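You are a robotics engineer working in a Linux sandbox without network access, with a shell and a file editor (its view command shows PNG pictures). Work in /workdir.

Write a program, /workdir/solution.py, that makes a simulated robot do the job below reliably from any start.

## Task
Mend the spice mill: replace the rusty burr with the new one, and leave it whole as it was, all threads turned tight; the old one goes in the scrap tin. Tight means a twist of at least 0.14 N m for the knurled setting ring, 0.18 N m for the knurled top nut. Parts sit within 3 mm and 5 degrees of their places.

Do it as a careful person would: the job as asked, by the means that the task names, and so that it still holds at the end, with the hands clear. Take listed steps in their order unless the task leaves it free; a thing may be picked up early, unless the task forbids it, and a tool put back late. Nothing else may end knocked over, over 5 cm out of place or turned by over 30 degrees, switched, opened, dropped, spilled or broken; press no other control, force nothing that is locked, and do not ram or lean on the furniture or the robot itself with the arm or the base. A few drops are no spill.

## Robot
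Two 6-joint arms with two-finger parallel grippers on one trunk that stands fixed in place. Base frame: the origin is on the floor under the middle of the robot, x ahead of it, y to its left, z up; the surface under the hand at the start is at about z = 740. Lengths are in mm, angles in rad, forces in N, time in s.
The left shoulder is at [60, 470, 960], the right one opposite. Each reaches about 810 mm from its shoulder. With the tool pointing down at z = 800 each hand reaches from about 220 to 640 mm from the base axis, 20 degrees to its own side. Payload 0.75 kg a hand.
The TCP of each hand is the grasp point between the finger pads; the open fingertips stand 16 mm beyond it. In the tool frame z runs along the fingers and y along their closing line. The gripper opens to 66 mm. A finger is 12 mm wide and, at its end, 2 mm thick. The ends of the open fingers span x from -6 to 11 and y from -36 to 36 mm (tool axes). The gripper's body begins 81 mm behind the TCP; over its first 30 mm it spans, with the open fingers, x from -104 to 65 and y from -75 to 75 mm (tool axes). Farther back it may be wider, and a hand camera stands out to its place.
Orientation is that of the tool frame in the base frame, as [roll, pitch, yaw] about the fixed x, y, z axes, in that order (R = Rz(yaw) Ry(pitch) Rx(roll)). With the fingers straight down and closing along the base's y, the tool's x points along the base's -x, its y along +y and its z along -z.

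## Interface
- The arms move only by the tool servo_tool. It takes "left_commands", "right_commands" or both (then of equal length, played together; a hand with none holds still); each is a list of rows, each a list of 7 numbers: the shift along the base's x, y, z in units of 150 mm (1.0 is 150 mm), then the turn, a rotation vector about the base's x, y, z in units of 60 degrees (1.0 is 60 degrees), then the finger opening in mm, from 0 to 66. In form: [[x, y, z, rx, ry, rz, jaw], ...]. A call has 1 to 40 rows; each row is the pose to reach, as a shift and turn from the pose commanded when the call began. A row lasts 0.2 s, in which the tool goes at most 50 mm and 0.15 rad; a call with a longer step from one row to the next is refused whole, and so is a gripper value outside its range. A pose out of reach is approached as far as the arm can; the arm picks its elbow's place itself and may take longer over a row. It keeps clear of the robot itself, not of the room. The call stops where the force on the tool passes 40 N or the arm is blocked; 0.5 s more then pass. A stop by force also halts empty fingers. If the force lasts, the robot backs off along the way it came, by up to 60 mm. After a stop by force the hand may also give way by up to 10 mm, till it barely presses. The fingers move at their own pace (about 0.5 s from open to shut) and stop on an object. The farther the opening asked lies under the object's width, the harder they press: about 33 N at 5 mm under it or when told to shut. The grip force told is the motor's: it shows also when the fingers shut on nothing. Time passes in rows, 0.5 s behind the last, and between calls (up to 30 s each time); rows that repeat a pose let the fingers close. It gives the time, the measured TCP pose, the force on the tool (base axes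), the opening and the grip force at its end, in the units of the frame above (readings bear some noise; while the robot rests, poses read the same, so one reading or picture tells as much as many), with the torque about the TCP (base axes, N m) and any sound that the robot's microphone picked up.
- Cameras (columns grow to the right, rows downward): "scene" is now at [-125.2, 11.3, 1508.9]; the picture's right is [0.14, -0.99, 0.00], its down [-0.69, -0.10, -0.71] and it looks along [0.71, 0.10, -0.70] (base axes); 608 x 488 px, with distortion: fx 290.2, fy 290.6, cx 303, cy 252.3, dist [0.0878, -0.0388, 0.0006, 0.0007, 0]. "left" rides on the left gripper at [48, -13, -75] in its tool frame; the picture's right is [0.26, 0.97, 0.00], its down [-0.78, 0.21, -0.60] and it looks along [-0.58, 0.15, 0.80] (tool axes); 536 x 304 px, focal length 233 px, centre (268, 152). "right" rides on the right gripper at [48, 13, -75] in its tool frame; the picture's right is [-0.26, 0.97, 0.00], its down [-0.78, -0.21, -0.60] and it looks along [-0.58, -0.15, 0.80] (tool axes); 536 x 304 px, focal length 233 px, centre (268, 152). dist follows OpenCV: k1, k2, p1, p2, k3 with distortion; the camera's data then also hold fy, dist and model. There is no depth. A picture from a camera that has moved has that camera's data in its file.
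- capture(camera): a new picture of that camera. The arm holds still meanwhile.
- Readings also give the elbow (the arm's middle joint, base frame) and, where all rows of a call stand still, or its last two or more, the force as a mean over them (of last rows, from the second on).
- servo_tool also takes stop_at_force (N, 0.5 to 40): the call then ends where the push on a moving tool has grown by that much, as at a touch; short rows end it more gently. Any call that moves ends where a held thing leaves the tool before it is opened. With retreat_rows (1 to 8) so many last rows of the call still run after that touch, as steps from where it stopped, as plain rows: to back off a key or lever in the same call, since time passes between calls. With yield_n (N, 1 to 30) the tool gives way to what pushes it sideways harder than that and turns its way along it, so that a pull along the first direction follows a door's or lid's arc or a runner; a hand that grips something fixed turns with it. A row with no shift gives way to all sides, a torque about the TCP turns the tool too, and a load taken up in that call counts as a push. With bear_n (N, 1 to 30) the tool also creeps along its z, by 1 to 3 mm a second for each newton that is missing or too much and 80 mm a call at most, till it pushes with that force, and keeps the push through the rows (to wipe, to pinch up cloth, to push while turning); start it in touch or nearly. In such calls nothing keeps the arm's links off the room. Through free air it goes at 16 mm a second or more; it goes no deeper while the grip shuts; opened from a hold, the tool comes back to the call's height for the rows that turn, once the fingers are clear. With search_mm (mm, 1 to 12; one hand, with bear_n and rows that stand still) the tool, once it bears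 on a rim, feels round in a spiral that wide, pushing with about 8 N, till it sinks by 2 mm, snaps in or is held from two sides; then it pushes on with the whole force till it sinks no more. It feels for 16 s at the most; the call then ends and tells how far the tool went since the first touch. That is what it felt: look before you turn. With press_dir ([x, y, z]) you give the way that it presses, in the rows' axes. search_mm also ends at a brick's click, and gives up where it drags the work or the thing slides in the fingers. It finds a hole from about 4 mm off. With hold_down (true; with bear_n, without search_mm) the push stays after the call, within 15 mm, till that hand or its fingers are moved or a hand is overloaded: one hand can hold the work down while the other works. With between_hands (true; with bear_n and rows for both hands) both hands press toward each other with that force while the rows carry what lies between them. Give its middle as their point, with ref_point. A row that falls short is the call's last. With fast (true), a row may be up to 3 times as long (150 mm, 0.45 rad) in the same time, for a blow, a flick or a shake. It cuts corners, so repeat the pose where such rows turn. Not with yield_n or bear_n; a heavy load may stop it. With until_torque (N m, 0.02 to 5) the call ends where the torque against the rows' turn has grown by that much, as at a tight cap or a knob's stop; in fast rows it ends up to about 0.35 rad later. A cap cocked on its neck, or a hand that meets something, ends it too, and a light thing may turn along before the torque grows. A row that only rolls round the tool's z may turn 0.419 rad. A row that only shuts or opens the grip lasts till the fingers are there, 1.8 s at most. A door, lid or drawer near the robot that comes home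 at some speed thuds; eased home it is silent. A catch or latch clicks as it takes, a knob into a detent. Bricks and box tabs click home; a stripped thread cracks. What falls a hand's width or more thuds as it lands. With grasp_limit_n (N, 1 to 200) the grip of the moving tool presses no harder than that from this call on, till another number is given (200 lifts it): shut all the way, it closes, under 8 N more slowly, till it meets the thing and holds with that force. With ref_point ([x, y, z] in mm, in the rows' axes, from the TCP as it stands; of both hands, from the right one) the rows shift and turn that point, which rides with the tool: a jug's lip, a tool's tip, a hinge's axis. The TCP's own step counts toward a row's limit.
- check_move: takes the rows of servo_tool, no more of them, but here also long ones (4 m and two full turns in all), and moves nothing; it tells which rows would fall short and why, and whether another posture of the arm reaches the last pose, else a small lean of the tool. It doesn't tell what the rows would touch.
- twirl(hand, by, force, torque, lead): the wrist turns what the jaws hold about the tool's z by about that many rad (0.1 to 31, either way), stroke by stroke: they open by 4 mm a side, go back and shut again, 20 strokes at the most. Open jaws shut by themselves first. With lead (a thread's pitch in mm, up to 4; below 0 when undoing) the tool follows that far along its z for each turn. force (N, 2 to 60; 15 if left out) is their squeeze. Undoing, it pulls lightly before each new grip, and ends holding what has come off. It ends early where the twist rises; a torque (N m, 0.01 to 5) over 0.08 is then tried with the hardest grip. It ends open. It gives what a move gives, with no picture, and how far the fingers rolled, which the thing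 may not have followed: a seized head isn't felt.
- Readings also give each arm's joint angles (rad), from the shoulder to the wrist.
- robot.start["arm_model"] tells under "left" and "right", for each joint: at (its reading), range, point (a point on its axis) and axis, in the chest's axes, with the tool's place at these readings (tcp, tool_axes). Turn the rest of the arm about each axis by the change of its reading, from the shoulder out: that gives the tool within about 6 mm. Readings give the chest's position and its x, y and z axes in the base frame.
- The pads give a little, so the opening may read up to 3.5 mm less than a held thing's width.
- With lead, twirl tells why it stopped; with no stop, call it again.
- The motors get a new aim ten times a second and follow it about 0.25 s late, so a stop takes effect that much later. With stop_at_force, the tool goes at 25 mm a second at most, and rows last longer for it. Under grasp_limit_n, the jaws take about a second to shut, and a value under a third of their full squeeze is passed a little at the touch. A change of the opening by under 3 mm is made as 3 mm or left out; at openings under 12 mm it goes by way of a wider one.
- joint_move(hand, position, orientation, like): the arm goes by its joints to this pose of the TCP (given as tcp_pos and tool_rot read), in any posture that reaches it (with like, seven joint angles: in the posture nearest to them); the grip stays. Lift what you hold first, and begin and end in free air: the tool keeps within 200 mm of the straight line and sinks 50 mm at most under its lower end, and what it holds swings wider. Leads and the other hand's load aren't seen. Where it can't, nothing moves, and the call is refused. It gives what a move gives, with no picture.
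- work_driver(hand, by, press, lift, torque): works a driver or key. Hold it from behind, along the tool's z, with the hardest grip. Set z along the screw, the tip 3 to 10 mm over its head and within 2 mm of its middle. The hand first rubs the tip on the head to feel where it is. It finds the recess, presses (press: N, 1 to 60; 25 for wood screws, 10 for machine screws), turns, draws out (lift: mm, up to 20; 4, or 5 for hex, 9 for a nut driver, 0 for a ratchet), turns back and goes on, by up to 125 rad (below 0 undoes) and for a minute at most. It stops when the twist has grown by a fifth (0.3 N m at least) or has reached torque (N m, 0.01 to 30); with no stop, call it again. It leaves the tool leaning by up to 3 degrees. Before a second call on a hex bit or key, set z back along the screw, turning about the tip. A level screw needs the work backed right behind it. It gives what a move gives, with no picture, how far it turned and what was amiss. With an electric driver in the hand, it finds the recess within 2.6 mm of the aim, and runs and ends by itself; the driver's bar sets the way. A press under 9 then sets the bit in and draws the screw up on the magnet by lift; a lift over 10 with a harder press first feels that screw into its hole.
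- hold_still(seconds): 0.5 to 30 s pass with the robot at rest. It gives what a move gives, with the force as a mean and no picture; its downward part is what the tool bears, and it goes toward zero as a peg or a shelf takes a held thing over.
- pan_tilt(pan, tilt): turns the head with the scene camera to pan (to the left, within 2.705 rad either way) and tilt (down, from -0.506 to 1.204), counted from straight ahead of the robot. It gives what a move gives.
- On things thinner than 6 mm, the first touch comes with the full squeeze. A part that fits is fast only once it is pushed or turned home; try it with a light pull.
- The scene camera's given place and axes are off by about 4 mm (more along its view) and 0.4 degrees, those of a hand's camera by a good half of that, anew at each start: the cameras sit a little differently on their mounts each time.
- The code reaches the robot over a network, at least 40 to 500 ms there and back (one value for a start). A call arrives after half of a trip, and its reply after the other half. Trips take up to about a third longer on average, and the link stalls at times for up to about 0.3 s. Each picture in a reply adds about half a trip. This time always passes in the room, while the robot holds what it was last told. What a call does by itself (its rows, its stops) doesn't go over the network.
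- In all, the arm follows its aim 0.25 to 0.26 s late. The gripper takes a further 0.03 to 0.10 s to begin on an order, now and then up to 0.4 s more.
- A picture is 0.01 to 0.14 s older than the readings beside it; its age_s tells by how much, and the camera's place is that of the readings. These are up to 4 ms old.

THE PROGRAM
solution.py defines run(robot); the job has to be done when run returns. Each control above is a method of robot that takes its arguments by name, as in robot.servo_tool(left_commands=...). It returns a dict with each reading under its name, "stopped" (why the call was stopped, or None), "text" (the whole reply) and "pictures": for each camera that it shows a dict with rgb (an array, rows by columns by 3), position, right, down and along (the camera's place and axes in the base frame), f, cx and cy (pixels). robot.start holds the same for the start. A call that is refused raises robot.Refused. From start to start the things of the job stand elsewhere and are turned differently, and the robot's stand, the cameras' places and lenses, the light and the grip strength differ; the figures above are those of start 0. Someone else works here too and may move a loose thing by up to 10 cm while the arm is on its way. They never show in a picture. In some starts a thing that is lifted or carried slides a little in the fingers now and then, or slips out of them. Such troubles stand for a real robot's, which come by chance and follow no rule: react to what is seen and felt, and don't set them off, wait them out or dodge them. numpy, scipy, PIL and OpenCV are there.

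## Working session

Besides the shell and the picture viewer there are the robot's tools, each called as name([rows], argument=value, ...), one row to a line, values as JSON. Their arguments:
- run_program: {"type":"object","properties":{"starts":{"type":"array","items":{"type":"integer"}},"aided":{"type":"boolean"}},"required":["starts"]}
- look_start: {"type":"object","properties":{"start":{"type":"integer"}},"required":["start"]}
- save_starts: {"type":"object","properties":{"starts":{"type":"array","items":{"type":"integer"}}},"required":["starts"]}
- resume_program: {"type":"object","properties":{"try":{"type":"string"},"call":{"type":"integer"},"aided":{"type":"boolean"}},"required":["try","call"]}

Start 0 reads:
time: 0.0
left_tcp_pos: [362.2, 301.7, 1073.3]
left_tool_rot: [3.135, -0.016, 3.14]
left_ft_force: [0.2, 0.5, 0.2]
left_torque: [0.03, 0.0, 0.01]
left_opening: 66.0
left_finger_force: 0.0
left_joint angles: [0.508, -0.033, 0.0, 1.567, 0.002, 1.627, 0.504]
left_elbow: [103.0, 445.9, 1262.3]
right_tcp_pos: [287.7, -9.2, 1070.4]
right_tool_rot: [-3.121, -0.01, -3.133]
right_ft_force: [0.4, 0.1, -0.2]
right_torque: [-0.01, 0.0, 0.0]
right_opening: 66.0
right_finger_force: 0.1
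right_joint angles: [1.112, 0.761, 0.0, 0.346, 0.0, 2.058, 1.103]
right_elbow: [171.2, -245.9, 1136.1]
chest position: [0.0, -0.0, 960.0]
chest axes: [[1.0, 0.0, 0.0], [0.0, 1.0, 0.0], [0.0, 0.0, 1.0]]
head pan, tilt: [0.136, 0.777]
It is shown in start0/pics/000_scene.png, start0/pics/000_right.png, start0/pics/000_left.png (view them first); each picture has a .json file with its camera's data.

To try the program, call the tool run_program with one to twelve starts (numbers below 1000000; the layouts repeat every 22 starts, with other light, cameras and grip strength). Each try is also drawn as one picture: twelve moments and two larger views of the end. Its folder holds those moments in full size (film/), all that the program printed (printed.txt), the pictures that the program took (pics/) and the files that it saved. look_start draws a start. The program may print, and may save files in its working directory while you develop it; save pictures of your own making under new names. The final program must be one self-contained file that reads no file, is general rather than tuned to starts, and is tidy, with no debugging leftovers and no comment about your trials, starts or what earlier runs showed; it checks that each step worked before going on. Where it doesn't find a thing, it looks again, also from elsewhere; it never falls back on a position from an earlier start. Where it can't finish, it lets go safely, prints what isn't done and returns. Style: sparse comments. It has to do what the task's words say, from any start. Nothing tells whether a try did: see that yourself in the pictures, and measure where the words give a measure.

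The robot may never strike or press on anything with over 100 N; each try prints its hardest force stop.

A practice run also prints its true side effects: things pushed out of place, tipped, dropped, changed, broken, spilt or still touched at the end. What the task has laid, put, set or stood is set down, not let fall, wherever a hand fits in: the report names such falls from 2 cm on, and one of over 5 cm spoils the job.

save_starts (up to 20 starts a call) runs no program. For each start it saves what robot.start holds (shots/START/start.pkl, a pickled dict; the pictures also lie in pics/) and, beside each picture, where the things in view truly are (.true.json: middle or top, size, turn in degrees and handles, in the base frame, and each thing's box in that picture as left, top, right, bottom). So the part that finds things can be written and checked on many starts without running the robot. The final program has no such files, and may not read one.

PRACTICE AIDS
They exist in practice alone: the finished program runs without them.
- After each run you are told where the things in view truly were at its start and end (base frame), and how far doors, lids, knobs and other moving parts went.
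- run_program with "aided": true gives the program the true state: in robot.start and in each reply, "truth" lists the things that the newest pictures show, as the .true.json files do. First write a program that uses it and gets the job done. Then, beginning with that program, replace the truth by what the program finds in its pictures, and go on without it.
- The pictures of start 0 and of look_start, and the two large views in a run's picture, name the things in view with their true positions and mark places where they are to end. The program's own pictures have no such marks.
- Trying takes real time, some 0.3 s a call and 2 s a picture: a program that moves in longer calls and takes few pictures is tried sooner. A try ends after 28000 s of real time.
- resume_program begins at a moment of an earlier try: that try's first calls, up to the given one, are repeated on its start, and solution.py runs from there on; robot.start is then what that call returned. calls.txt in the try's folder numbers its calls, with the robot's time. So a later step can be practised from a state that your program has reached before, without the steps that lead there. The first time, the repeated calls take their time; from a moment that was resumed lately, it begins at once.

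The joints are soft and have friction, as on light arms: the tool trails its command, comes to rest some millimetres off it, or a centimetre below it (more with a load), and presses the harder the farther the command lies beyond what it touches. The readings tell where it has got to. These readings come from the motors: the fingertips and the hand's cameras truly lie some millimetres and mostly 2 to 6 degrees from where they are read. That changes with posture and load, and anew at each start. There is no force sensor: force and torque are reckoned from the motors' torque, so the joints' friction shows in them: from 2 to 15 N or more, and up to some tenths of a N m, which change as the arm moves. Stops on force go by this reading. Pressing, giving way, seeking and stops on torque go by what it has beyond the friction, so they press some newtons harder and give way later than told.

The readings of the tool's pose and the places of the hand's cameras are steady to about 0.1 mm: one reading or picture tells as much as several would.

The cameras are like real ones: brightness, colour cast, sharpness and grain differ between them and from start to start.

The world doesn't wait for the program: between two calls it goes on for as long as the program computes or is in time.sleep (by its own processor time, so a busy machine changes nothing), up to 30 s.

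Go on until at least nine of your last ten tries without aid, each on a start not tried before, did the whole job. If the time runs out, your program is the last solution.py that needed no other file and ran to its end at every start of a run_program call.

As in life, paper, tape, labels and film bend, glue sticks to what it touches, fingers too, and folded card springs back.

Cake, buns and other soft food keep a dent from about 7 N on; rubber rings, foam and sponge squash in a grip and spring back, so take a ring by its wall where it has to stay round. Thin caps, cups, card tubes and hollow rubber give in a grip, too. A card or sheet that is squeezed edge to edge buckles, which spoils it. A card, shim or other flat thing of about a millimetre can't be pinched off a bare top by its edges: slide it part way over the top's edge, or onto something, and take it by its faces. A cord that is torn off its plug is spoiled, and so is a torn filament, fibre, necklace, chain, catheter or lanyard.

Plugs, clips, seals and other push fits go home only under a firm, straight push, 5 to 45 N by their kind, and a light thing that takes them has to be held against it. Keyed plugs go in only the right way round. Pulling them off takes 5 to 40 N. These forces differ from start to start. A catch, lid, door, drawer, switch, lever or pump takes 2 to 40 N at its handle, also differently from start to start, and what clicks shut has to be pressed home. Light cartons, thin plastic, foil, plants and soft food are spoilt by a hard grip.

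```bash
cd /workdir; ls -laR . | head -50; cat start0/pics/*.json; nproc; free -g; python3 -V; pip list 2>/dev/null
```

```text
.:
total 16
drwxr-xr-x  4 agent agent 4096 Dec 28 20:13 .
drwxr-xr-x 22 root  root  4096 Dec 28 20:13 ..
drwxr-xr-x  2 agent agent 4096 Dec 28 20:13 pics
drwxr-xr-x  3 agent agent 4096 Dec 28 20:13 start0

./pics:
total 8
drwxr-xr-x 2 agent agent 4096 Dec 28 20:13 .
drwxr-xr-x 4 agent agent 4096 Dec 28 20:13 ..

./start0:
total 12
drwxr-xr-x 3 agent agent 4096 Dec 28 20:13 .
drwxr-xr-x 4 agent agent 4096 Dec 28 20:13 ..
drwxr-xr-x 2 agent agent 4096 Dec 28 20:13 pics

./start0/pics:
total 940
drwxr-xr-x 2 agent agent   4096 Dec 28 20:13 .
drwxr-xr-x 3 agent agent   4096 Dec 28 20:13 ..
-rw-r--r-- 1 agent agent    195 Jan  1  1970 000_left.json
-rw-r--r-- 1 agent agent 274177 Jan  1  1970 000_left.png
-rw-r--r-- 1 agent agent    195 Jan  1  1970 000_right.json
-rw-r--r-- 1 agent agent 235654 Jan  1  1970 000_right.png
-rw-r--r-- 1 agent agent    274 Jan  1  1970 000_scene.json
-rw-r--r-- 1 agent agent 428093 Jan  1  1970 000_scene.png
{"position": [314.5, 288.3, 1148.3], "right": [-0.2548, 0.9669, 0.0111], "down": [0.7853, 0.2002, 0.5858], "along": [0.5642, 0.1579, -0.8104], "f": 232.9, "cx": 268.0, "cy": 152.0, "age_s": 0.13}{"position": [240.0, 3.4, 1146.2], "right": [0.2478, 0.9686, -0.0223], "down": [0.7833, -0.1868, 0.593], "along": [0.5702, -0.1644, -0.8049], "f": 232.9, "cx": 268.0, "cy": 152.0, "age_s": 0.113}{"position": [-125.2, 11.3, 1508.9], "right": [0.1364, -0.9906, 0.0], "down": [-0.6942, -0.0956, -0.7134], "along": [0.7067, 0.0973, -0.7008], "f": 290.2, "cx": 303.0, "cy": 252.3, "fy": 290.6, "dist": [0.0878, -0.0388, 0.0006, 0.0007, 0], "model": "radial", "age_s": 0.117}2
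               total        used        free      shared  buff/cache   available
Mem:               3           0           3           0           0           3
Swap:              0           0           0
Python 3.13.15
```

View /workdir/start0/pics/000_scene.png

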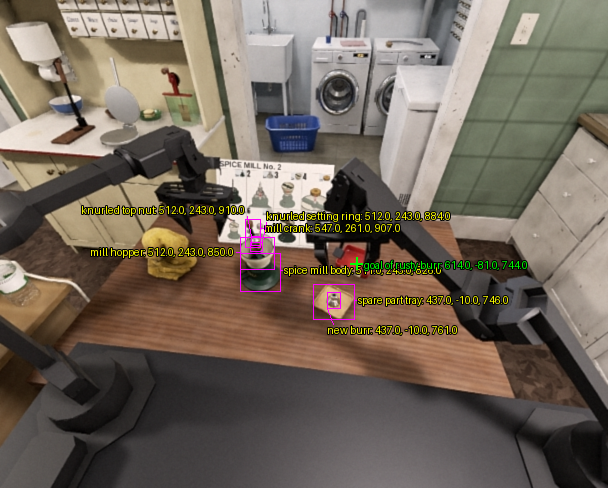

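View /workdir/start0/pics/000_right.png

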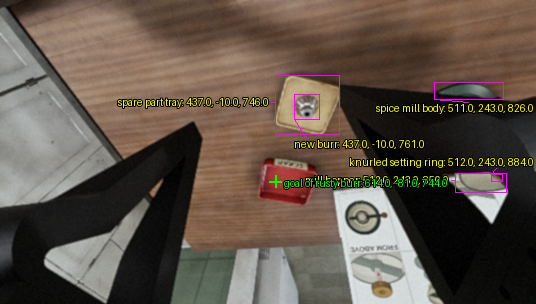

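View /workdir/start0/pics/000_left.png

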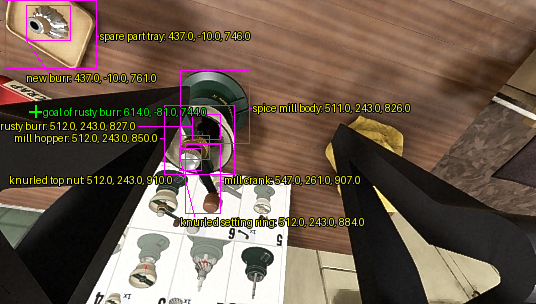

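save_starts(starts=[0,1,2,3,4,5,6,7,8,9,10,11,12,13,14,15,16,17,18,19])

```text
shots/0: start.pkl, pics/000_scene.true.json, pics/000_right.true.json, pics/000_left.true.json
shots/1: start.pkl, pics/000_scene.true.json, pics/000_right.true.json, pics/000_left.true.json
shots/2: start.pkl, pics/000_scene.true.json, pics/000_right.true.json, pics/000_left.true.json
shots/3: start.pkl, pics/000_scene.true.json, pics/000_right.true.json, pics/000_left.true.json
shots/4: start.pkl, pics/000_scene.true.json, pics/000_right.true.json, pics/000_left.true.json
shots/5: start.pkl, pics/000_scene.true.json, pics/000_right.true.json, pics/000_left.true.json
shots/6: start.pkl, pics/000_scene.true.json, pics/000_right.true.json, pics/000_left.true.json
shots/7: start.pkl, pics/000_scene.true.json, pics/000_right.true.json, pics/000_left.true.json
shots/8: start.pkl, pics/000_scene.true.json, pics/000_right.true.json, pics/000_left.true.json
shots/9: start.pkl, pics/000_scene.true.json, pics/000_right.true.json, pics/000_left.true.json
shots/10: start.pkl, pics/000_scene.true.json, pics/000_right.true.json, pics/000_left.true.json
shots/11: start.pkl, pics/000_scene.true.json, pics/000_right.true.json, pics/000_left.true.json
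shots/12: start.pkl, pics/000_scene.true.json, pics/000_right.true.json, pics/000_left.true.json
shots/13: start.pkl, pics/000_scene.true.json, pics/000_right.true.json, pics/000_left.true.json
shots/14: start.pkl, pics/000_scene.true.json, pics/000_right.true.json, pics/000_left.true.json
shots/15: start.pkl, pics/000_scene.true.json, pics/000_right.true.json, pics/000_left.true.json
shots/16: start.pkl, pics/000_scene.true.json, pics/000_right.true.json, pics/000_left.true.json
shots/17: start.pkl, pics/000_scene.true.json, pics/000_right.true.json, pics/000_left.true.json
shots/18: start.pkl, pics/000_scene.true.json, pics/000_right.true.json, pics/000_left.true.json
shots/19: start.pkl, pics/000_scene.true.json, pics/000_right.true.json, pics/000_left.true.json
```

```bash
cd /workdir; ls -R shots | head -40; ls pics | head; cat shots/0/pics/*.true.json 2>/dev/null || cat shots/0/*.true.json; python3 -c "
import cv2, numpy, scipy, PIL; print(cv2.__version__, numpy.__version__, scipy.__version__, PIL.__version__)
import importlib
for m in ['matplotlib','torch','sklearn','skimage','numba','mujoco']:
    try: importlib.import_module(m); print(m,'ok')
    except Exception as e: print(m,'no')
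"; which gcc g++ cc
```

```text
shots:
0
1
10
11
12
13
14
15
16
17
18
19
2
3
4
5
6
7
8
9

shots/0:
pics
start.pkl

shots/0/pics:
000_left.json
000_left.png
000_left.true.json
000_right.json
000_right.png
000_right.true.json
000_scene.json
000_scene.png
000_scene.true.json

shots/1:
pics
start.pkl
{"time_s": 0.0, "things": [{"name": "spice mill body", "centre": [511.0, 243.0, 826.0], "size": [132.0, 133.0, 172.0], "yaw": -152.0, "tilt": 0, "foot_top_z": [740.0, 912.0], "box": [180, 70, 249, 143]}, {"name": "new burr", "centre": [437.0, -10.0, 761.0], "size": [46.0, 46.0, 34.0], "yaw": -116.0, "tilt": 0, "foot_top_z": [744.0, 778.0], "box": [26, 5, 70, 40]}, {"name": "mill hopper", "centre": [512.0, 243.0, 850.0], "size": [104.0, 104.0, 56.0], "yaw": -152.0, "tilt": 0, "foot_top_z": [822.0, 878.0], "box": [164, 105, 234, 174]}, {"name": "mill crank", "centre": [547.0, 261.0, 907.0], "size": [103.0, 23.0, 33.0], "yaw": -152.0, "tilt": 0, "foot_top_z": [890.0, 923.0], "box": [185, 144, 220, 213]}, {"name": "knurled setting ring", "centre": [512.0, 243.0, 884.0], "size": [36.0, 36.0, 12.0], "yaw": -152.0, "tilt": 0, "foot_top_z": [878.0, 890.0], "box": [180, 135, 209, 159]}, {"name": "knurled top nut", "centre": [512.0, 243.0, 910.0], "size": [26.0, 26.0, 18.0], "yaw": -152.0, "tilt": 0, "foot_top_z": [901.0, 920.0], "box": [179, 148, 201, 170]}, {"name": "rusty burr", "centre": [512.0, 243.0, 827.0], "size": [46.0, 46.0, 34.0], "yaw": -152.0, "tilt": 0, "foot_top_z": [810.0, 844.0], "box": [192, 114, 220, 139]}, {"name": "scrap tin", "top": [614.0, -81.0, 744.0], "size": [114.0, 104.0], "yaw": -111.0}, {"name": "spare part tray", "centre": [437.0, -10.0, 746.0], "size": [100.0, 100.0, 12.0], "yaw": -116.0, "tilt": 0, "foot_top_z": [740.0, 752.0], "box": [5, 0, 96, 68]}]}{"time_s":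 0.0, "things": [{"name": "spice mill body", "centre": [511.0, 243.0, 826.0], "size": [132.0, 133.0, 172.0], "yaw": -152.0, "tilt": 0, "foot_top_z": [740.0, 912.0], "box": [434, 82, 503, 99]}, {"name": "new burr", "centre": [437.0, -10.0, 761.0], "size": [46.0, 46.0, 34.0], "yaw": -116.0, "tilt": 0, "foot_top_z": [744.0, 778.0], "box": [294, 94, 319, 119]}, {"name": "mill hopper", "centre": [512.0, 243.0, 850.0], "size": [104.0, 104.0, 56.0], "yaw": -152.0, "tilt": 0, "foot_top_z": [822.0, 878.0], "box": [455, 173, 506, 192]}, {"name": "mill crank", "centre": [547.0, 261.0, 907.0], "size": [103.0, 23.0, 33.0], "yaw": -152.0, "tilt": 0, "foot_top_z": [890.0, 923.0]}, {"name": "knurled setting ring", "centre": [512.0, 243.0, 884.0], "size": [36.0, 36.0, 12.0], "yaw": -152.0, "tilt": 0, "foot_top_z": [878.0, 890.0], "box": [491, 174, 502, 181]}, {"name": "knurled top nut", "centre": [512.0, 243.0, 910.0], "size": [26.0, 26.0, 18.0], "yaw": -152.0, "tilt": 0, "foot_top_z": [901.0, 920.0]}, {"name": "rusty burr", "centre": [512.0, 243.0, 827.0], "size": [46.0, 46.0, 34.0], "yaw": -152.0, "tilt": 0, "foot_top_z": [810.0, 844.0]}, {"name": "scrap tin", "top": [614.0, -81.0, 744.0], "size": [114.0, 104.0], "yaw": -111.0}, {"name": "spare part tray", "centre": [437.0, -10.0, 746.0], "size": [100.0, 100.0, 12.0], "yaw": -116.0, "tilt": 0, "foot_top_z": [740.0, 752.0], "box": [275, 75, 339, 134]}]}{"time_s": 0.0, "things": [{"name": "spice mill body", "centre": [511.0, 243.0, 826.0], "size": [132.0, 133.0, 172.0], "yaw": -152.0, "tilt": 0, "foot_top_z": [740.0, 912.0], "box": [240, 253, 280, 291]}, {"name": "new burr", "centre": [437.0, -10.0, 761.0], "size": [46.0, 46.0, 34.0], "yaw": -116.0, "tilt": 0, "foot_top_z": [744.0, 778.0], "box": [327, 292, 340, 308]}, {"name": "mill hopper",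 "centre": [512.0, 243.0, 850.0], "size": [104.0, 104.0, 56.0], "yaw": -152.0, "tilt": 0, "foot_top_z": [822.0, 878.0], "box": [240, 237, 274, 269]}, {"name": "mill crank", "centre": [547.0, 261.0, 907.0], "size": [103.0, 23.0, 33.0], "yaw": -152.0, "tilt": 0, "foot_top_z": [890.0, 923.0], "box": [245, 219, 260, 247]}, {"name": "knurled setting ring", "centre": [512.0, 243.0, 884.0], "size": [36.0, 36.0, 12.0], "yaw": -152.0, "tilt": 0, "foot_top_z": [878.0, 890.0], "box": [250, 242, 262, 251]}, {"name": "knurled top nut", "centre": [512.0, 243.0, 910.0], "size": [26.0, 26.0, 18.0], "yaw": -152.0, "tilt": 0, "foot_top_z": [901.0, 920.0], "box": [251, 236, 260, 245]}, {"name": "rusty burr", "centre": [512.0, 243.0, 827.0], "size": [46.0, 46.0, 34.0], "yaw": -152.0, "tilt": 0, "foot_top_z": [810.0, 844.0]}, {"name": "scrap tin", "top": [614.0, -81.0, 744.0], "size": [114.0, 104.0], "yaw": -111.0}, {"name": "spare part tray", "centre": [437.0, -10.0, 746.0], "size": [100.0, 100.0, 12.0], "yaw": -116.0, "tilt": 0, "foot_top_z": [740.0, 752.0], "box": [313, 284, 354, 319]}]}4.12.0 2.3.5 1.16.1 12.3.0
matplotlib no
torch no
sklearn no
skimage no
numba no
mujoco okwhich: no gcc in (/usr/local/sbin:/usr/local/bin:/usr/sbin:/usr/bin:/sbin:/bin)
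which: no g++ in (/usr/local/sbin:/usr/local/bin:/usr/sbin:/usr/bin:/sbin:/bin)
which: no cc in (/usr/local/sbin:/usr/local/bin:/usr/sbin:/usr/bin:/sbin:/bin)
```

```bash
cd /workdir; python3 -c "
import json,pickle,numpy as np
for s in range(20):
    t=json.load(open(f'shots/{s}/pics/000_scene.true.json'))
    d=pickle.load(open(f'shots/{s}/start.pkl','rb'))
    print(s, 'L',d['left_tcp_pos'],'R',d['right_tcp_pos'], d['head pan, tilt'])
    for th in t['things']:
        print('   ',th['name'],th.get('centre',th.get('top')),th['size'],th['yaw'],th.get('foot_top_z'))
" | cut -c1-150 | head -130; python3 -c "
import pickle
d=pickle.load(open('/workdir/shots/0/start.pkl','rb'))
for k,v in d.items():
    if k=='pictures':
        for c,p in v.items(): print(c,{a:(b if a!='rgb' else b.shape) for a,b in p.items()})
    else: print(k,':',v)
"
```

```text
0 L [362.2, 301.7, 1073.3] R [287.7, -9.2, 1070.4] [0.136, 0.777]
    spice mill body [511.0, 243.0, 826.0] [132.0, 133.0, 172.0] -152.0 [740.0, 912.0]
    new burr [437.0, -10.0, 761.0] [46.0, 46.0, 34.0] -116.0 [744.0, 778.0]
    mill hopper [512.0, 243.0, 850.0] [104.0, 104.0, 56.0] -152.0 [822.0, 878.0]
    mill crank [547.0, 261.0, 907.0] [103.0, 23.0, 33.0] -152.0 [890.0, 923.0]
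    knurled setting ring [512.0, 243.0, 884.0] [36.0, 36.0, 12.0] -152.0 [878.0, 890.0]
    knurled top nut [512.0, 243.0, 910.0] [26.0, 26.0, 18.0] -152.0 [901.0, 920.0]
    rusty burr [512.0, 243.0, 827.0] [46.0, 46.0, 34.0] -152.0 [810.0, 844.0]
    scrap tin [614.0, -81.0, 744.0] [114.0, 104.0] -111.0 None
    spare part tray [437.0, -10.0, 746.0] [100.0, 100.0, 12.0] -116.0 [740.0, 752.0]
1 L [300.8, 742.0, 1061.3] R [278.6, -75.9, 1071.4] [0.012, 0.702]
    spice mill body [456.0, 97.0, 826.0] [132.0, 133.0, 172.0] -78.0 [740.0, 912.0]
    new burr [387.0, -68.0, 761.0] [46.0, 46.0, 34.0] -97.0 [744.0, 778.0]
    mill hopper [457.0, 97.0, 850.0] [104.0, 104.0, 56.0] -78.0 [822.0, 878.0]
    mill crank [449.0, 136.0, 907.0] [103.0, 23.0, 33.0] -78.0 [890.0, 923.0]
    knurled setting ring [457.0, 97.0, 884.0] [36.0, 36.0, 12.0] -78.0 [878.0, 890.0]
    knurled top nut [457.0, 97.0, 910.0] [26.0, 26.0, 18.0] -78.0 [901.0, 920.0]
    rusty burr [457.0, 97.0, 827.0] [46.0, 46.0, 34.0] -78.0 [810.0, 844.0]
    scrap tin [601.0, -96.0, 744.0] [114.0, 104.0] -104.0 None
    spare part tray [387.0, -68.0, 746.0] [100.0, 100.0, 12.0] -97.0 [740.0, 752.0]
stopped : None
text : time: 0.0
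left_tcp_pos: [362.2, 301.7, 1073.3]
left_tool_rot: [3.135, -0.016, 3.14]
left_ft_force: [0.2, 0.5, 0.2]
left_torque: [0.03, 0.0, 0.01]
left_opening: 66.0
left_finger_force: 0.0
left_joint angles: [0.508, -0.033, 0.0, 1.567, 0.002, 1.627, 0.504]
left_elbow: [103.0, 445.9, 1262.3]
right_tcp_pos: [287.7, -9.2, 1070.4]
right_tool_rot: [-3.121, -0.01, -3.133]
right_ft_force: [0.4, 0.1, -0.2]
right_torque: [-0.01, 0.0, 0.0]
right_opening: 66.0
right_finger_force: 0.1
right_joint angles: [1.112, 0.761, 0.0, 0.346, 0.0, 2.058, 1.103]
right_elbow: [171.2, -245.9, 1136.1]
chest position: [0.0, -0.0, 960.0]
chest axes: [[1.0, 0.0, 0.0], [0.0, 1.0, 0.0], [0.0, 0.0, 1.0]]
head pan, tilt: [0.136, 0.777]
time : 0.0
left_tcp_pos : [362.2, 301.7, 1073.3]
left_tool_rot : [3.135, -0.016, 3.14]
left_ft_force : [0.2, 0.5, 0.2]
left_torque : [0.03, 0.0, 0.01]
left_opening : 66.0
left_finger_force : 0.0
left_joint angles : [0.508, -0.033, 0.0, 1.567, 0.002, 1.627, 0.504]
left_elbow : [103.0, 445.9, 1262.3]
right_tcp_pos : [287.7, -9.2, 1070.4]
right_tool_rot : [-3.121, -0.01, -3.133]
right_ft_force : [0.4, 0.1, -0.2]
right_torque : [-0.01, 0.0, 0.0]
right_opening : 66.0
right_finger_force : 0.1
right_joint angles : [1.112, 0.761, 0.0, 0.346, 0.0, 2.058, 1.103]
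right_elbow : [171.2, -245.9, 1136.1]
chest position : [0.0, -0.0, 960.0]
chest axes : [[1.0, 0.0, 0.0], [0.0, 1.0, 0.0], [0.0, 0.0, 1.0]]
head pan, tilt : [0.136, 0.777]
scene {'position': array([-125.2,   11.3, 1508.9]), 'right': array([ 0.1364, -0.9906,  0.    ]), 'down': array([-0.6942, -0.0956, -0.7134]), 'along': array([ 0.7067,  0.0973, -0.7008]), 'f': 290.2, 'cx': 303.0, 'cy': 252.3, 'fy': 290.6, 'dist': array([ 0.0878, -0.0388,  0.0006,  0.0007,  0.    ]), 'model': 'radial', 'age_s': 0.117, 'rgb': (488, 608, 3)}
right {'position': array([ 240. ,    3.4, 1146.2]), 'right': array([ 0.2478,  0.9686, -0.0223]), 'down': array([ 0.7833, -0.1868,  0.593 ]), 'along': array([ 0.5702, -0.1644, -0.8049]), 'f': 232.9, 'cx': 268.0, 'cy': 152.0, 'age_s': 0.113, 'rgb': (304, 536, 3)}
left {'position': array([ 314.5,  288.3, 1148.3]), 'right': array([-0.2548,  0.9669,  0.0111]), 'down': array([0.7853, 0.2002, 0.5858]), 'along': array([ 0.5642,  0.1579, -0.8104]), 'f': 232.9, 'cx': 268.0, 'cy': 152.0, 'age_s': 0.13, 'rgb': (304, 536, 3)}
arm_model : {'left': {'at': [0.50719, -0.03334, 0.00017, 1.56731, 0.00157, 1.62595, 0.50527], 'range': [[-3.05433, 3.05433], [-1.81514, 1.22173], [0.0, 0.0], [0.03491, 3.10669], [-3.05433, 3.05433], [-1.8326, 2.19911], [-3.05433, 3.05433]], 'point': [[60.0, 470.0, -48.0], [60.0, 470.0, 0.0], [60.0, 470.0, 0.0], [103.3, 446.0, 301.8], [278.0, 348.9, 309.2], [365.3, 300.4, 312.9], [363.6, 301.1, 208.2]], 'axis': [[0.0, 0.0, -1.0], [0.4857, 0.8741, 0.0], [0.0, 0.0, 0.0], [0.4857, 0.8741, 0.0], [-0.8736, 0.4853, -0.0369], [0.4857, 0.8741, -0.0015], [0.0167, -0.0075, 0.9998]], 'slides': [False, False, False, False, False, False, False], 'tcp': [362.1, 301.9, 113.2], 'tool_axes': [[-0.9999, 0.0011, 0.0159], [0.0012, 1.0, 0.0075], [-0.0159, 0.0075, -0.9998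]]}, 'right': {'at': [1.1116, 0.76131, 0.0, 0.34627, 0.0007, 2.05705, 1.1027], 'range': [[-3.05433, 3.05433], [-1.81514, 1.22173], [0.0, 0.0], [0.03491, 3.10669], [-3.05433, 3.05433], [-1.8326, 2.19911], [-3.05433, 3.05433]], 'point': [[60.0, -470.0, -48.1], [60.0, -470.0, 0.0], [60.0, -470.0, 0.0], [170.8, -245.8, 176.1], [250.1, -85.4, 265.4], [289.8, -5.2, 310.1], [288.6, -7.4, 205.4]], 'axis': [[0.0, 0.0, 1.0], [-0.8964, 0.4432, 0.0], [0.0, 0.0, 0.0], [-0.8964, 0.4432, 0.0], [0.3965, 0.802, 0.4468], [-0.8966, 0.4429, 0.0007], [-0.0108, -0.0204, -0.9997]], 'slides': [False, False, False, False, False, False, False], 'tcp': [287.7, -9.3, 110.4], 'tool_axes': [[-0.9999, -0.0083, 0.0102], [-0.0085, 0.9998, -0.0203], [-0.01, -0.0204, -0.9997]]}}Traceback (most recent call last):
  File "<string>", line 8, in <module>
    print('   ',th['name'],th.get('centre',th.get('top')),th['size'],th['yaw'],th.get('foot_top_z'))
                                                          ~~^^^^^^^^
KeyError: 'size'
```

```bash
cd /workdir; mkdir -p tmp; python3 -c "
import cv2,numpy as np
ims=[cv2.imread(f'shots/{s}/pics/000_scene.png') for s in range(12)]
print([i.shape for i in ims])
ims=[cv2.resize(i,(608,488)) for i in ims]
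cv2.imwrite('tmp/m.png',np.vstack([np.hstack(ims[i*3:i*3+3]) for i in range(4)]))
"
```

```text
[(488, 608, 3), (488, 608, 3), (488, 608, 3), (488, 608, 3), (488, 608, 3), (488, 608, 3), (488, 608, 3), (488, 608, 3), (488, 608, 3), (488, 608, 3), (488, 608, 3), (488, 608, 3)]
```

View /workdir/tmp/m.png

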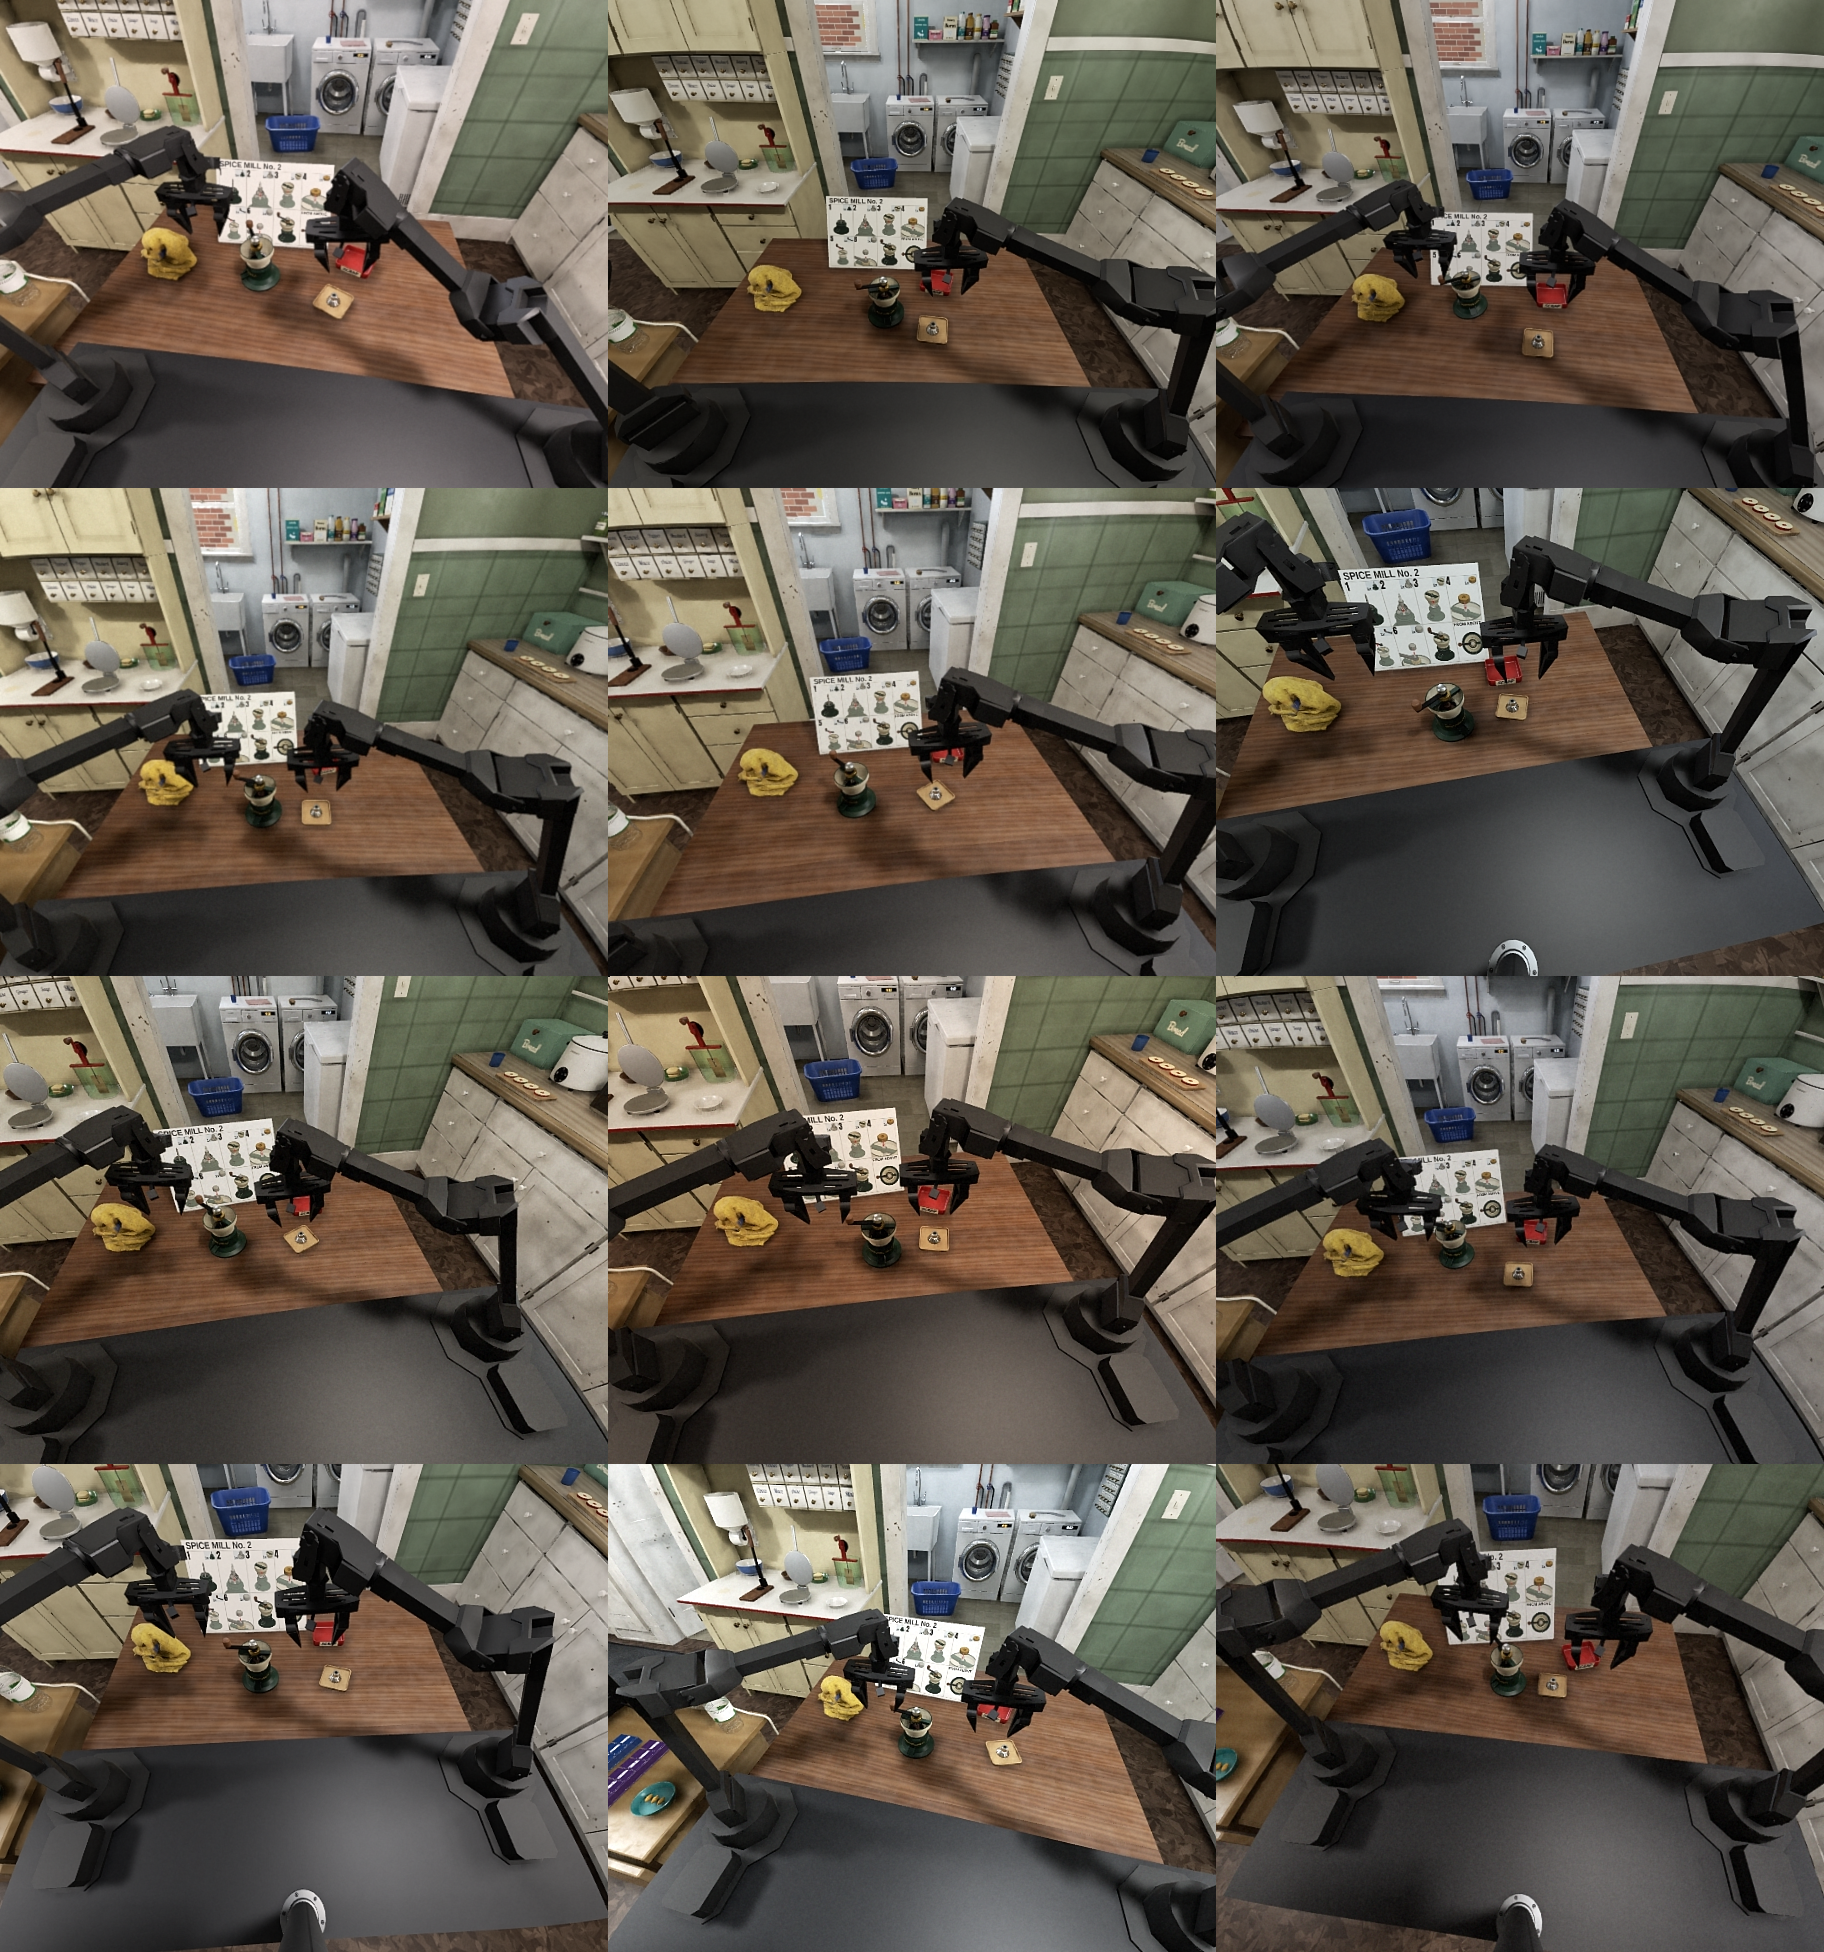

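save_starts(starts=[20,21])

```text
shots/20: start.pkl, pics/000_scene.true.json, pics/000_right.true.json, pics/000_left.true.json
shots/21: start.pkl, pics/000_scene.true.json, pics/000_right.true.json, pics/000_left.true.json
```

```bash
cd /workdir; python3 -c "
import json,pickle,numpy as np
names=set()
for s in range(22):
    T={}
    for c in ['scene','left','right']:
        t=json.load(open(f'shots/{s}/pics/000_{c}.true.json'))
        for th in t['things']: T[th['name']]=th; names.add(th['name'])
    d=pickle.load(open(f'shots/{s}/start.pkl','rb'))
    f=lambda n: (str([int(x) for x in T[n].get('centre',T[n].get('top'))])+' %4d'%T[n]['yaw']) if n in T else '-'
    print(s,'mill',f('mill hopper'),'crank',f('mill crank'),'burr',f('new burr'),'tin',f('scrap tin'),'cam',d['pictures']['scene']['position'].round(), [round(p['f']) for p in d['pictures'].values()], d['left_tcp_pos'],d['right_tcp_pos'])
print(names)
print(json.load(open('shots/1/pics/000_scene.true.json'))['things'][-3:])
"
```

```text
0 mill [512, 243, 850] -152 crank [547, 261, 907] -152 burr [437, -10, 761] -116 tin [614, -81, 744] -111 cam [-125.   11. 1509.] [290, 233, 233] [362.2, 301.7, 1073.3] [287.7, -9.2, 1070.4]
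1 mill [457, 97, 850]  -78 crank [449, 136, 907]  -78 burr [387, -68, 761]  -97 tin [601, -96, 744] -104 cam [-1.210e+02  1.000e+00  1.515e+03] [255, 233, 233] [300.8, 742.0, 1061.3] [278.6, -75.9, 1071.4]
2 mill [548, 230, 850]  -64 crank [530, 266, 907]  -64 burr [397, -30, 761]  -93 tin [605, -85, 744]  -90 cam [-119.    5. 1520.] [261, 233, 233] [340.2, 243.9, 1101.4] [284.8, -47.1, 1094.8]
3 mill [457, 102, 850] -109 crank [470, 140, 907] -109 burr [439, -86, 761]  -94 tin [685, -142, 744]  -79 cam [-120.   -6. 1518.] [256, 233, 233] [306.7, 177.3, 1072.3] [277.1, -79.2, 1070.9]
4 mill [500, 115, 850] -138 crank [529, 142, 907] -138 burr [493, -155, 761]  -62 tin [705, -235, 744]  -90 cam [-121.  -10. 1516.] [281, 233, 233] [313.5, 730.4, 1062.1] [264.1, -118.1, 1094.9]
5 mill [413, 86, 850]  -54 crank [389, 118, 907]  -54 burr [447, -111, 761] -107 tin [608, -106, 744]  -90 cam [-138.  -12. 1491.] [281, 233, 233] [289.8, 203.5, 1119.2] [271.3, -99.2, 1071.4]
6 mill [501, 172, 850] -133 crank [528, 201, 907] -133 burr [481, -91, 761]  -63 tin [655, -135, 744]  -90 cam [-128.  -10. 1503.] [266, 233, 233] [347.5, 233.1, 1072.3] [283.7, -50.4, 1070.5]
7 mill [393, 25, 850]  -93 crank [395, 65, 907]  -93 burr [421, -158, 761] -101 tin [598, -180, 744] -112 cam [-131.   -8. 1500.] [272, 233, 233] [263.8, 121.2, 1072.5] [268.1, -107.8, 1072.1]
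8 mill [523, 166, 850] -109 crank [537, 203, 907] -109 burr [409, -59, 761]  -99 tin [606, -135, 744] -103 cam [-125.   -8. 1509.] [258, 233, 233] [295.9, 194.7, 1092.7] [272.9, -94.2, 1072.1]
9 mill [470, 118, 850]  -95 crank [473, 158, 907]  -95 burr [454, -152, 761] -109 tin [671, -146, 744]  -92 cam [-139.   -4. 1489.] [259, 233, 233] [348.6, 232.0, 1072.5] [282.8, -55.1, 1095.7]
10 mill [456, 133, 850]  -97 crank [461, 173, 907]  -97 burr [481, -171, 761]  -72 tin [688, -143, 744] -106 cam [-128.   17. 1506.] [263, 233, 233] [301.0, 186.1, 1072.6] [281.0, -64.3, 1071.3]
11 mill [453, 124, 850] -142 crank [485, 149, 907] -142 burr [456, -36, 761]  -89 tin [604, -131, 744]  -72 cam [-139.    9. 1490.] [262, 233, 233] [313.5, 165.5, 1072.1] [268.1, -106.8, 1072.2]
12 mill [415, 60, 850]  -89 crank [415, 100, 907]  -89 burr [459, -180, 761]  -69 tin [638, -194, 744] -114 cam [-132.  -12. 1498.] [253, 233, 233] [273.0, 96.3, 1109.6] [264.2, -118.2, 1072.2]
13 mill [485, 170, 850]  -56 crank [463, 203, 907]  -56 burr [444, -88, 761]  -86 tin [621, -165, 744]  -79 cam [-131.   21. 1502.] [268, 233, 233] [330.9, 256.0, 1104.0] [277.2, -81.2, 1092.1]
14 mill [455, 67, 850] -147 crank [489, 88, 907] -147 burr [397, -139, 761]  -56 tin [617, -221, 744]  -89 cam [-131.   -5. 1498.] [293, 233, 233] [328.6, 714.5, 1061.2] [269.1, -105.3, 1072.4]
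15 mill [495, 123, 850] -161 crank [532, 136, 907] -161 burr [497, -163, 761]  -68 tin [708, -211, 744]  -82 cam [-120.   13. 1520.] [261, 233, 233] [314.8, 161.7, 1072.1] [283.3, -52.3, 1071.0]
16 mill [404, 11, 850]  -51 crank [379, 42, 907]  -51 burr [414, -150, 761]  -92 tin [602, -227, 744] -119 cam [-135.  -23. 1498.] [253, 233, 233] [280.0, 73.8, 1071.1] [303.6, -182.5, 1113.9]
17 mill [479, 191, 850]  -26 crank [443, 209, 907]  -26 burr [449, -98, 761]  -98 tin [606, -154, 744] -108 cam [-1.260e+02  1.000e+00  1.506e+03] [257, 233, 233] [270.7, 766.0, 1062.7] [277.2, -82.1, 1071.7]
18 mill [516, 239, 850]  -56 crank [494, 273, 907]  -56 burr [460, -36, 761]  -85 tin [626, -100, 744]  -91 cam [-137.   -5. 1492.] [271, 233, 233] [329.7, 259.0, 1119.8] [284.1, -45.1, 1070.3]
19 mill [485, 159, 850]  -79 crank [477, 198, 907]  -79 burr [386, -108, 761]  -91 tin [629, -116, 744]  -95 cam [-125.   15. 1510.] [259, 233, 233] [294.7, 197.4, 1111.5] [273.7, -93.3, 1071.3]
20 mill [461, 74, 850] -118 crank [480, 109, 907] -118 burr [435, -139, 761]  -92 tin [658, -183, 744]  -64 cam [-132.  -19. 1501.] [278, 233, 233] [321.5, 721.9, 1064.1] [316.2, -158.3, 1072.2]
21 mill [462, 79, 850] -115 crank [479, 115, 907] -115 burr [478, -159, 761]  -57 tin [654, -154, 744] -101 cam [-126.   14. 1509.] [255, 233, 233] [350.9, 227.1, 1072.4] [273.7, -92.9, 1071.8]
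{'new burr', 'knurled top nut', 'rusty burr', 'scrap tin', 'mill hopper', 'mill crank', 'knurled setting ring', 'spice mill body', 'spare part tray', 'small yellow t-shirt'}
[{'name': 'scrap tin', 'top': [601.0, -96.0, 744.0], 'size': [114.0, 104.0], 'yaw': -104.0}, {'name': 'spare part tray', 'centre': [387.0, -68.0, 746.0], 'size': [100.0, 100.0, 12.0], 'yaw': -97.0, 'tilt': 0, 'foot_top_z': [740.0, 752.0], 'box': [309, 315, 340, 345]}, {'name': 'small yellow t-shirt', 'centre': [562.0, 541.0, 774.0], 'corners': [[586.0, 643.0, 742.0], [459.0, 466.0, 746.0], [542.0, 434.0, 753.0], [671.0, 531.0, 749.0]], 'top_z': 860.0, 'own_corners': [[562.0, 472.0, 742.0], [562.0, 529.0, 741.0], [656.0, 570.0, 741.0], [480.0, 482.0, 745.0]], 'lies_open': 0.21, 'neck': [567.0, 632.0, 741.0], 'box': [139, 265, 194, 312]}]
```

```bash
cd /workdir; cat > solution.py <<'EOF'
import numpy as np, cv2, pickle
from scipy.spatial.transform import Rotation as Rot

def run(robot):
    st = {'r': robot.start}
    def pose(h):
        r = st['r']
        return np.array(r[h+'_tcp_pos']), Rot.from_euler('xyz', r[h+'_tool_rot'])
    def move(h, p, R, jaw=66):
        p0, R0 = pose(h)
        d = np.array(p)-p0; w = (R*R0.inv()).as_rotvec()
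        n = int(max(np.linalg.norm(d)/30, np.linalg.norm(w)/0.1))+1
        rows = [list(d*(i+1)/n/150)+list(w*(i+1)/n/np.radians(60))+[jaw] for i in range(n)]
        st['r'] = robot.servo_tool(**{h+'_commands': rows})
        print(h, np.round(p), st['r']['text'], list(st['r']['pictures']))
    T = {t['name']: t for t in robot.start['truth']}
    print(robot.start['truth'])
    m = np.array(T['mill hopper']['centre'])
    down = Rot.from_matrix(np.diag([-1., 1, -1]))
    robot.capture(camera='scene')
    move('right', [330, -300, 1050], down)
    move('left', [m[0]+20, m[1], 1060], Rot.from_euler('y', -30, degrees=True)*down)
    robot.capture(camera='left')
    move('left', [m[0]+80, m[1]-60, 1020], Rot.from_euler('y', -30, degrees=True)*down)
    robot.capture(camera='left')
    move('left', [m[0]+80, m[1]+60, 1020], Rot.from_euler('y', -30, degrees=True)*down)
    robot.capture(camera='left')
    move('left', [m[0], m[1], 1000], down)
    robot.capture(camera='left')
    move('left', [m[0], m[1], 955], down)
    robot.capture(camera='left')
    move('left', [m[0]-60, m[1], 955], down)
    robot.capture(camera='left')
    move('left', [m[0]-130, m[1], 900], Rot.from_euler('y', -30, degrees=True)*down)
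    robot.capture(camera='left')
    b = np.array(T['new burr']['centre'])
    move('left', [330, 450, 1050], down)
    robot.capture(camera='scene')
    move('right', [b[0], b[1], 900], down)
    robot.capture(camera='right')
    move('right', [b[0], b[1], 820], down)
    r = robot.capture(camera='right')
    print(r)
EOF
```

```text
(no output)
```

run_program(starts=[1], aided=true)

```text
start 1: the program ran to its end; ended at 26 s after 22 calls; force stops 0; side effects: none; picture: runs/003_start1/film.png
truly, at the start (base frame, mm): spice mill body middle [456.0, 97.0, 826.0], turned -78.0 degrees; new burr middle [387.0, -68.0, 761.0], turned -97.0 degrees; mill hopper middle [457.0, 97.0, 850.0], turned -78.0 degrees; mill crank middle [449.0, 136.0, 907.0], turned -78.0 degrees; knurled setting ring middle [457.0, 97.0, 884.0], turned -78.0 degrees; knurled top nut middle [457.0, 97.0, 910.0], turned -78.0 degrees; rusty burr middle [457.0, 97.0, 827.0], turned -78.0 degrees; scrap tin top [601.0, -96.0, 744.0], turned -104.0 degrees; spare part tray middle [387.0, -68.0, 746.0], turned -97.0 degrees; small yellow t-shirt middle [562.0, 541.0, 774.0], its own corners (two of the hem, then the upper outer ends) [[562.0, 472.0, 742.0], [562.0, 529.0, 741.0], [656.0, 570.0, 741.0], [480.0, 482.0, 745.0]], the middle of its top edge [567.0, 632.0, 741.0], 21% lying open
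truly, at the end (base frame, mm): spice mill body middle [456.0, 97.0, 826.0], turned -78.0 degrees; new burr middle [387.0, -68.0, 761.0], turned -97.0 degrees; mill hopper middle [457.0, 97.0, 850.0], turned -78.0 degrees; mill crank middle [449.0, 136.0, 907.0], turned -78.0 degrees; knurled setting ring middle [457.0, 97.0, 884.0], turned -78.0 degrees; knurled top nut middle [457.0, 97.0, 910.0], turned -78.0 degrees; rusty burr middle [457.0, 97.0, 827.0], turned -78.0 degrees; scrap tin top [601.0, -96.0, 744.0], turned -104.0 degrees; spare part tray middle [387.0, -68.0, 746.0], turned -97.0 degrees; scrap tin middle [601.0, -96.0, 755.0], turned -104.0 degrees; small yellow t-shirt middle [562.0, 541.0, 774.0], its own corners (two of the hem, then the upper outer ends) [[562.0, 472.0, 742.0], [562.0, 529.0, 741.0], [656.0, 570.0, 741.0], [480.0, 482.0, 745.0]], the middle of its top edge [567.0, 632.0, 741.0], 21% lying open; spice mill leaflet middle [786.0, 154.0, 873.0], turned -91.0 degrees
lt': 0, 'foot_top_z': [878.0, 890.0]}, {'name': 'knurled top nut', 'centre': [457.0, 97.0, 910.0], 'size': [26.0, 26.0, 18.0], 'yaw': -78.0, 'tilt': 0, 'foot_top_z': [901.0, 920.0]}, {'name': 'rusty burr', 'centre': [457.0, 97.0, 827.0], 'size': [46.0, 46.0, 34.0], 'yaw': -78.0, 'tilt': 0, 'foot_top_z': [810.0, 844.0]}, {'name': 'scrap tin', 'top': [601.0, -96.0, 744.0], 'size': [114.0, 104.0], 'yaw': -104.0}, {'name': 'spare part tray', 'centre': [387.0, -68.0, 746.0], 'size': [100.0, 100.0, 12.0], 'yaw': -97.0, 'tilt': 0, 'foot_top_z': [740.0, 752.0]}, {'name': 'scrap tin', 'centre': [601.0, -96.0, 755.0], 'size': [120.0, 110.0, 30.0], 'yaw': -104.0, 'tilt': 0, 'foot_top_z': [740.0, 770.0]}, {'name': 'small yellow t-shirt', 'centre': [562.0, 541.0, 774.0], 'corners':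 [[586.0, 643.0, 742.0], [459.0, 466.0, 746.0], [542.0, 434.0, 753.0], [671.0, 531.0, 749.0]], 'top_z': 860.0, 'own_corners': [[562.0, 472.0, 742.0], [562.0, 529.0, 741.0], [656.0, 570.0, 741.0], [480.0, 482.0, 745.0]], 'lies_open': 0.21, 'neck': [567.0, 632.0, 741.0]}, {'name': 'spice mill leaflet', 'centre': [786.0, 154.0, 873.0], 'size': [420.0, 193.0, 265.0], 'yaw': -91.0, 'tilt': 0, 'foot_top_z': [740.0, 1005.0]}], 'pictures': {'right': {'position': array([341.7, -52.5, 900.9]), 'right': array([0.2526, 0.9676, 0.0036]), 'down': array([ 0.7714, -0.2035,  0.603 ]), 'along': array([ 0.5842, -0.1494, -0.7977]), 'f': 232.9, 'cx': 268.0, 'cy': 152.0, 'age_s': 0.117, 'rgb': array([[[ 98,  78,  63],
        [ 91,  71,  57],
        [ 90,  70,  55],
        ...,
        [121,  88,  67],
        [119,  87,  66],
        [119,  87,  66]],

       [[ 94,  73,  58],
        [ 93,  73,  57],
        [ 94,  73,  57],
        ...,
        [116,  84,  64],
        [115,  84,  63],
        [113,  82,  62]],

       [[ 95,  74,  58],
        [ 95,  74,  58],
        [ 94,  73,  57],
        ...,
        [117,  86,  65],
        [116,  86,  65],
        [116,  85,  64]],

       ...,

       [[  9,   7,   5],
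        [  9,   7,   5],
        [  9,   7,   6],
        ...,
        [  8,   6,   4],
        [  9,   6,   5],
        [  9,   5,   4]],

       [[  9,   7,   6],
        [ 10,   8,   6],
        [  8,   7,   5],
        ...,
        [ 10,   8,   6],
        [  9,   6,   5],
        [  8,   5,   4]],

       [[ 10,   7,   6],
        [  9,   7,   6],
        [  7,   6,   4],
        ...,
        [ 11,   8,   7],
        [ 10,   7,   6],
        [  8,   5,   4]]], shape=(304, 536, 3), dtype=uint8)}}}
```

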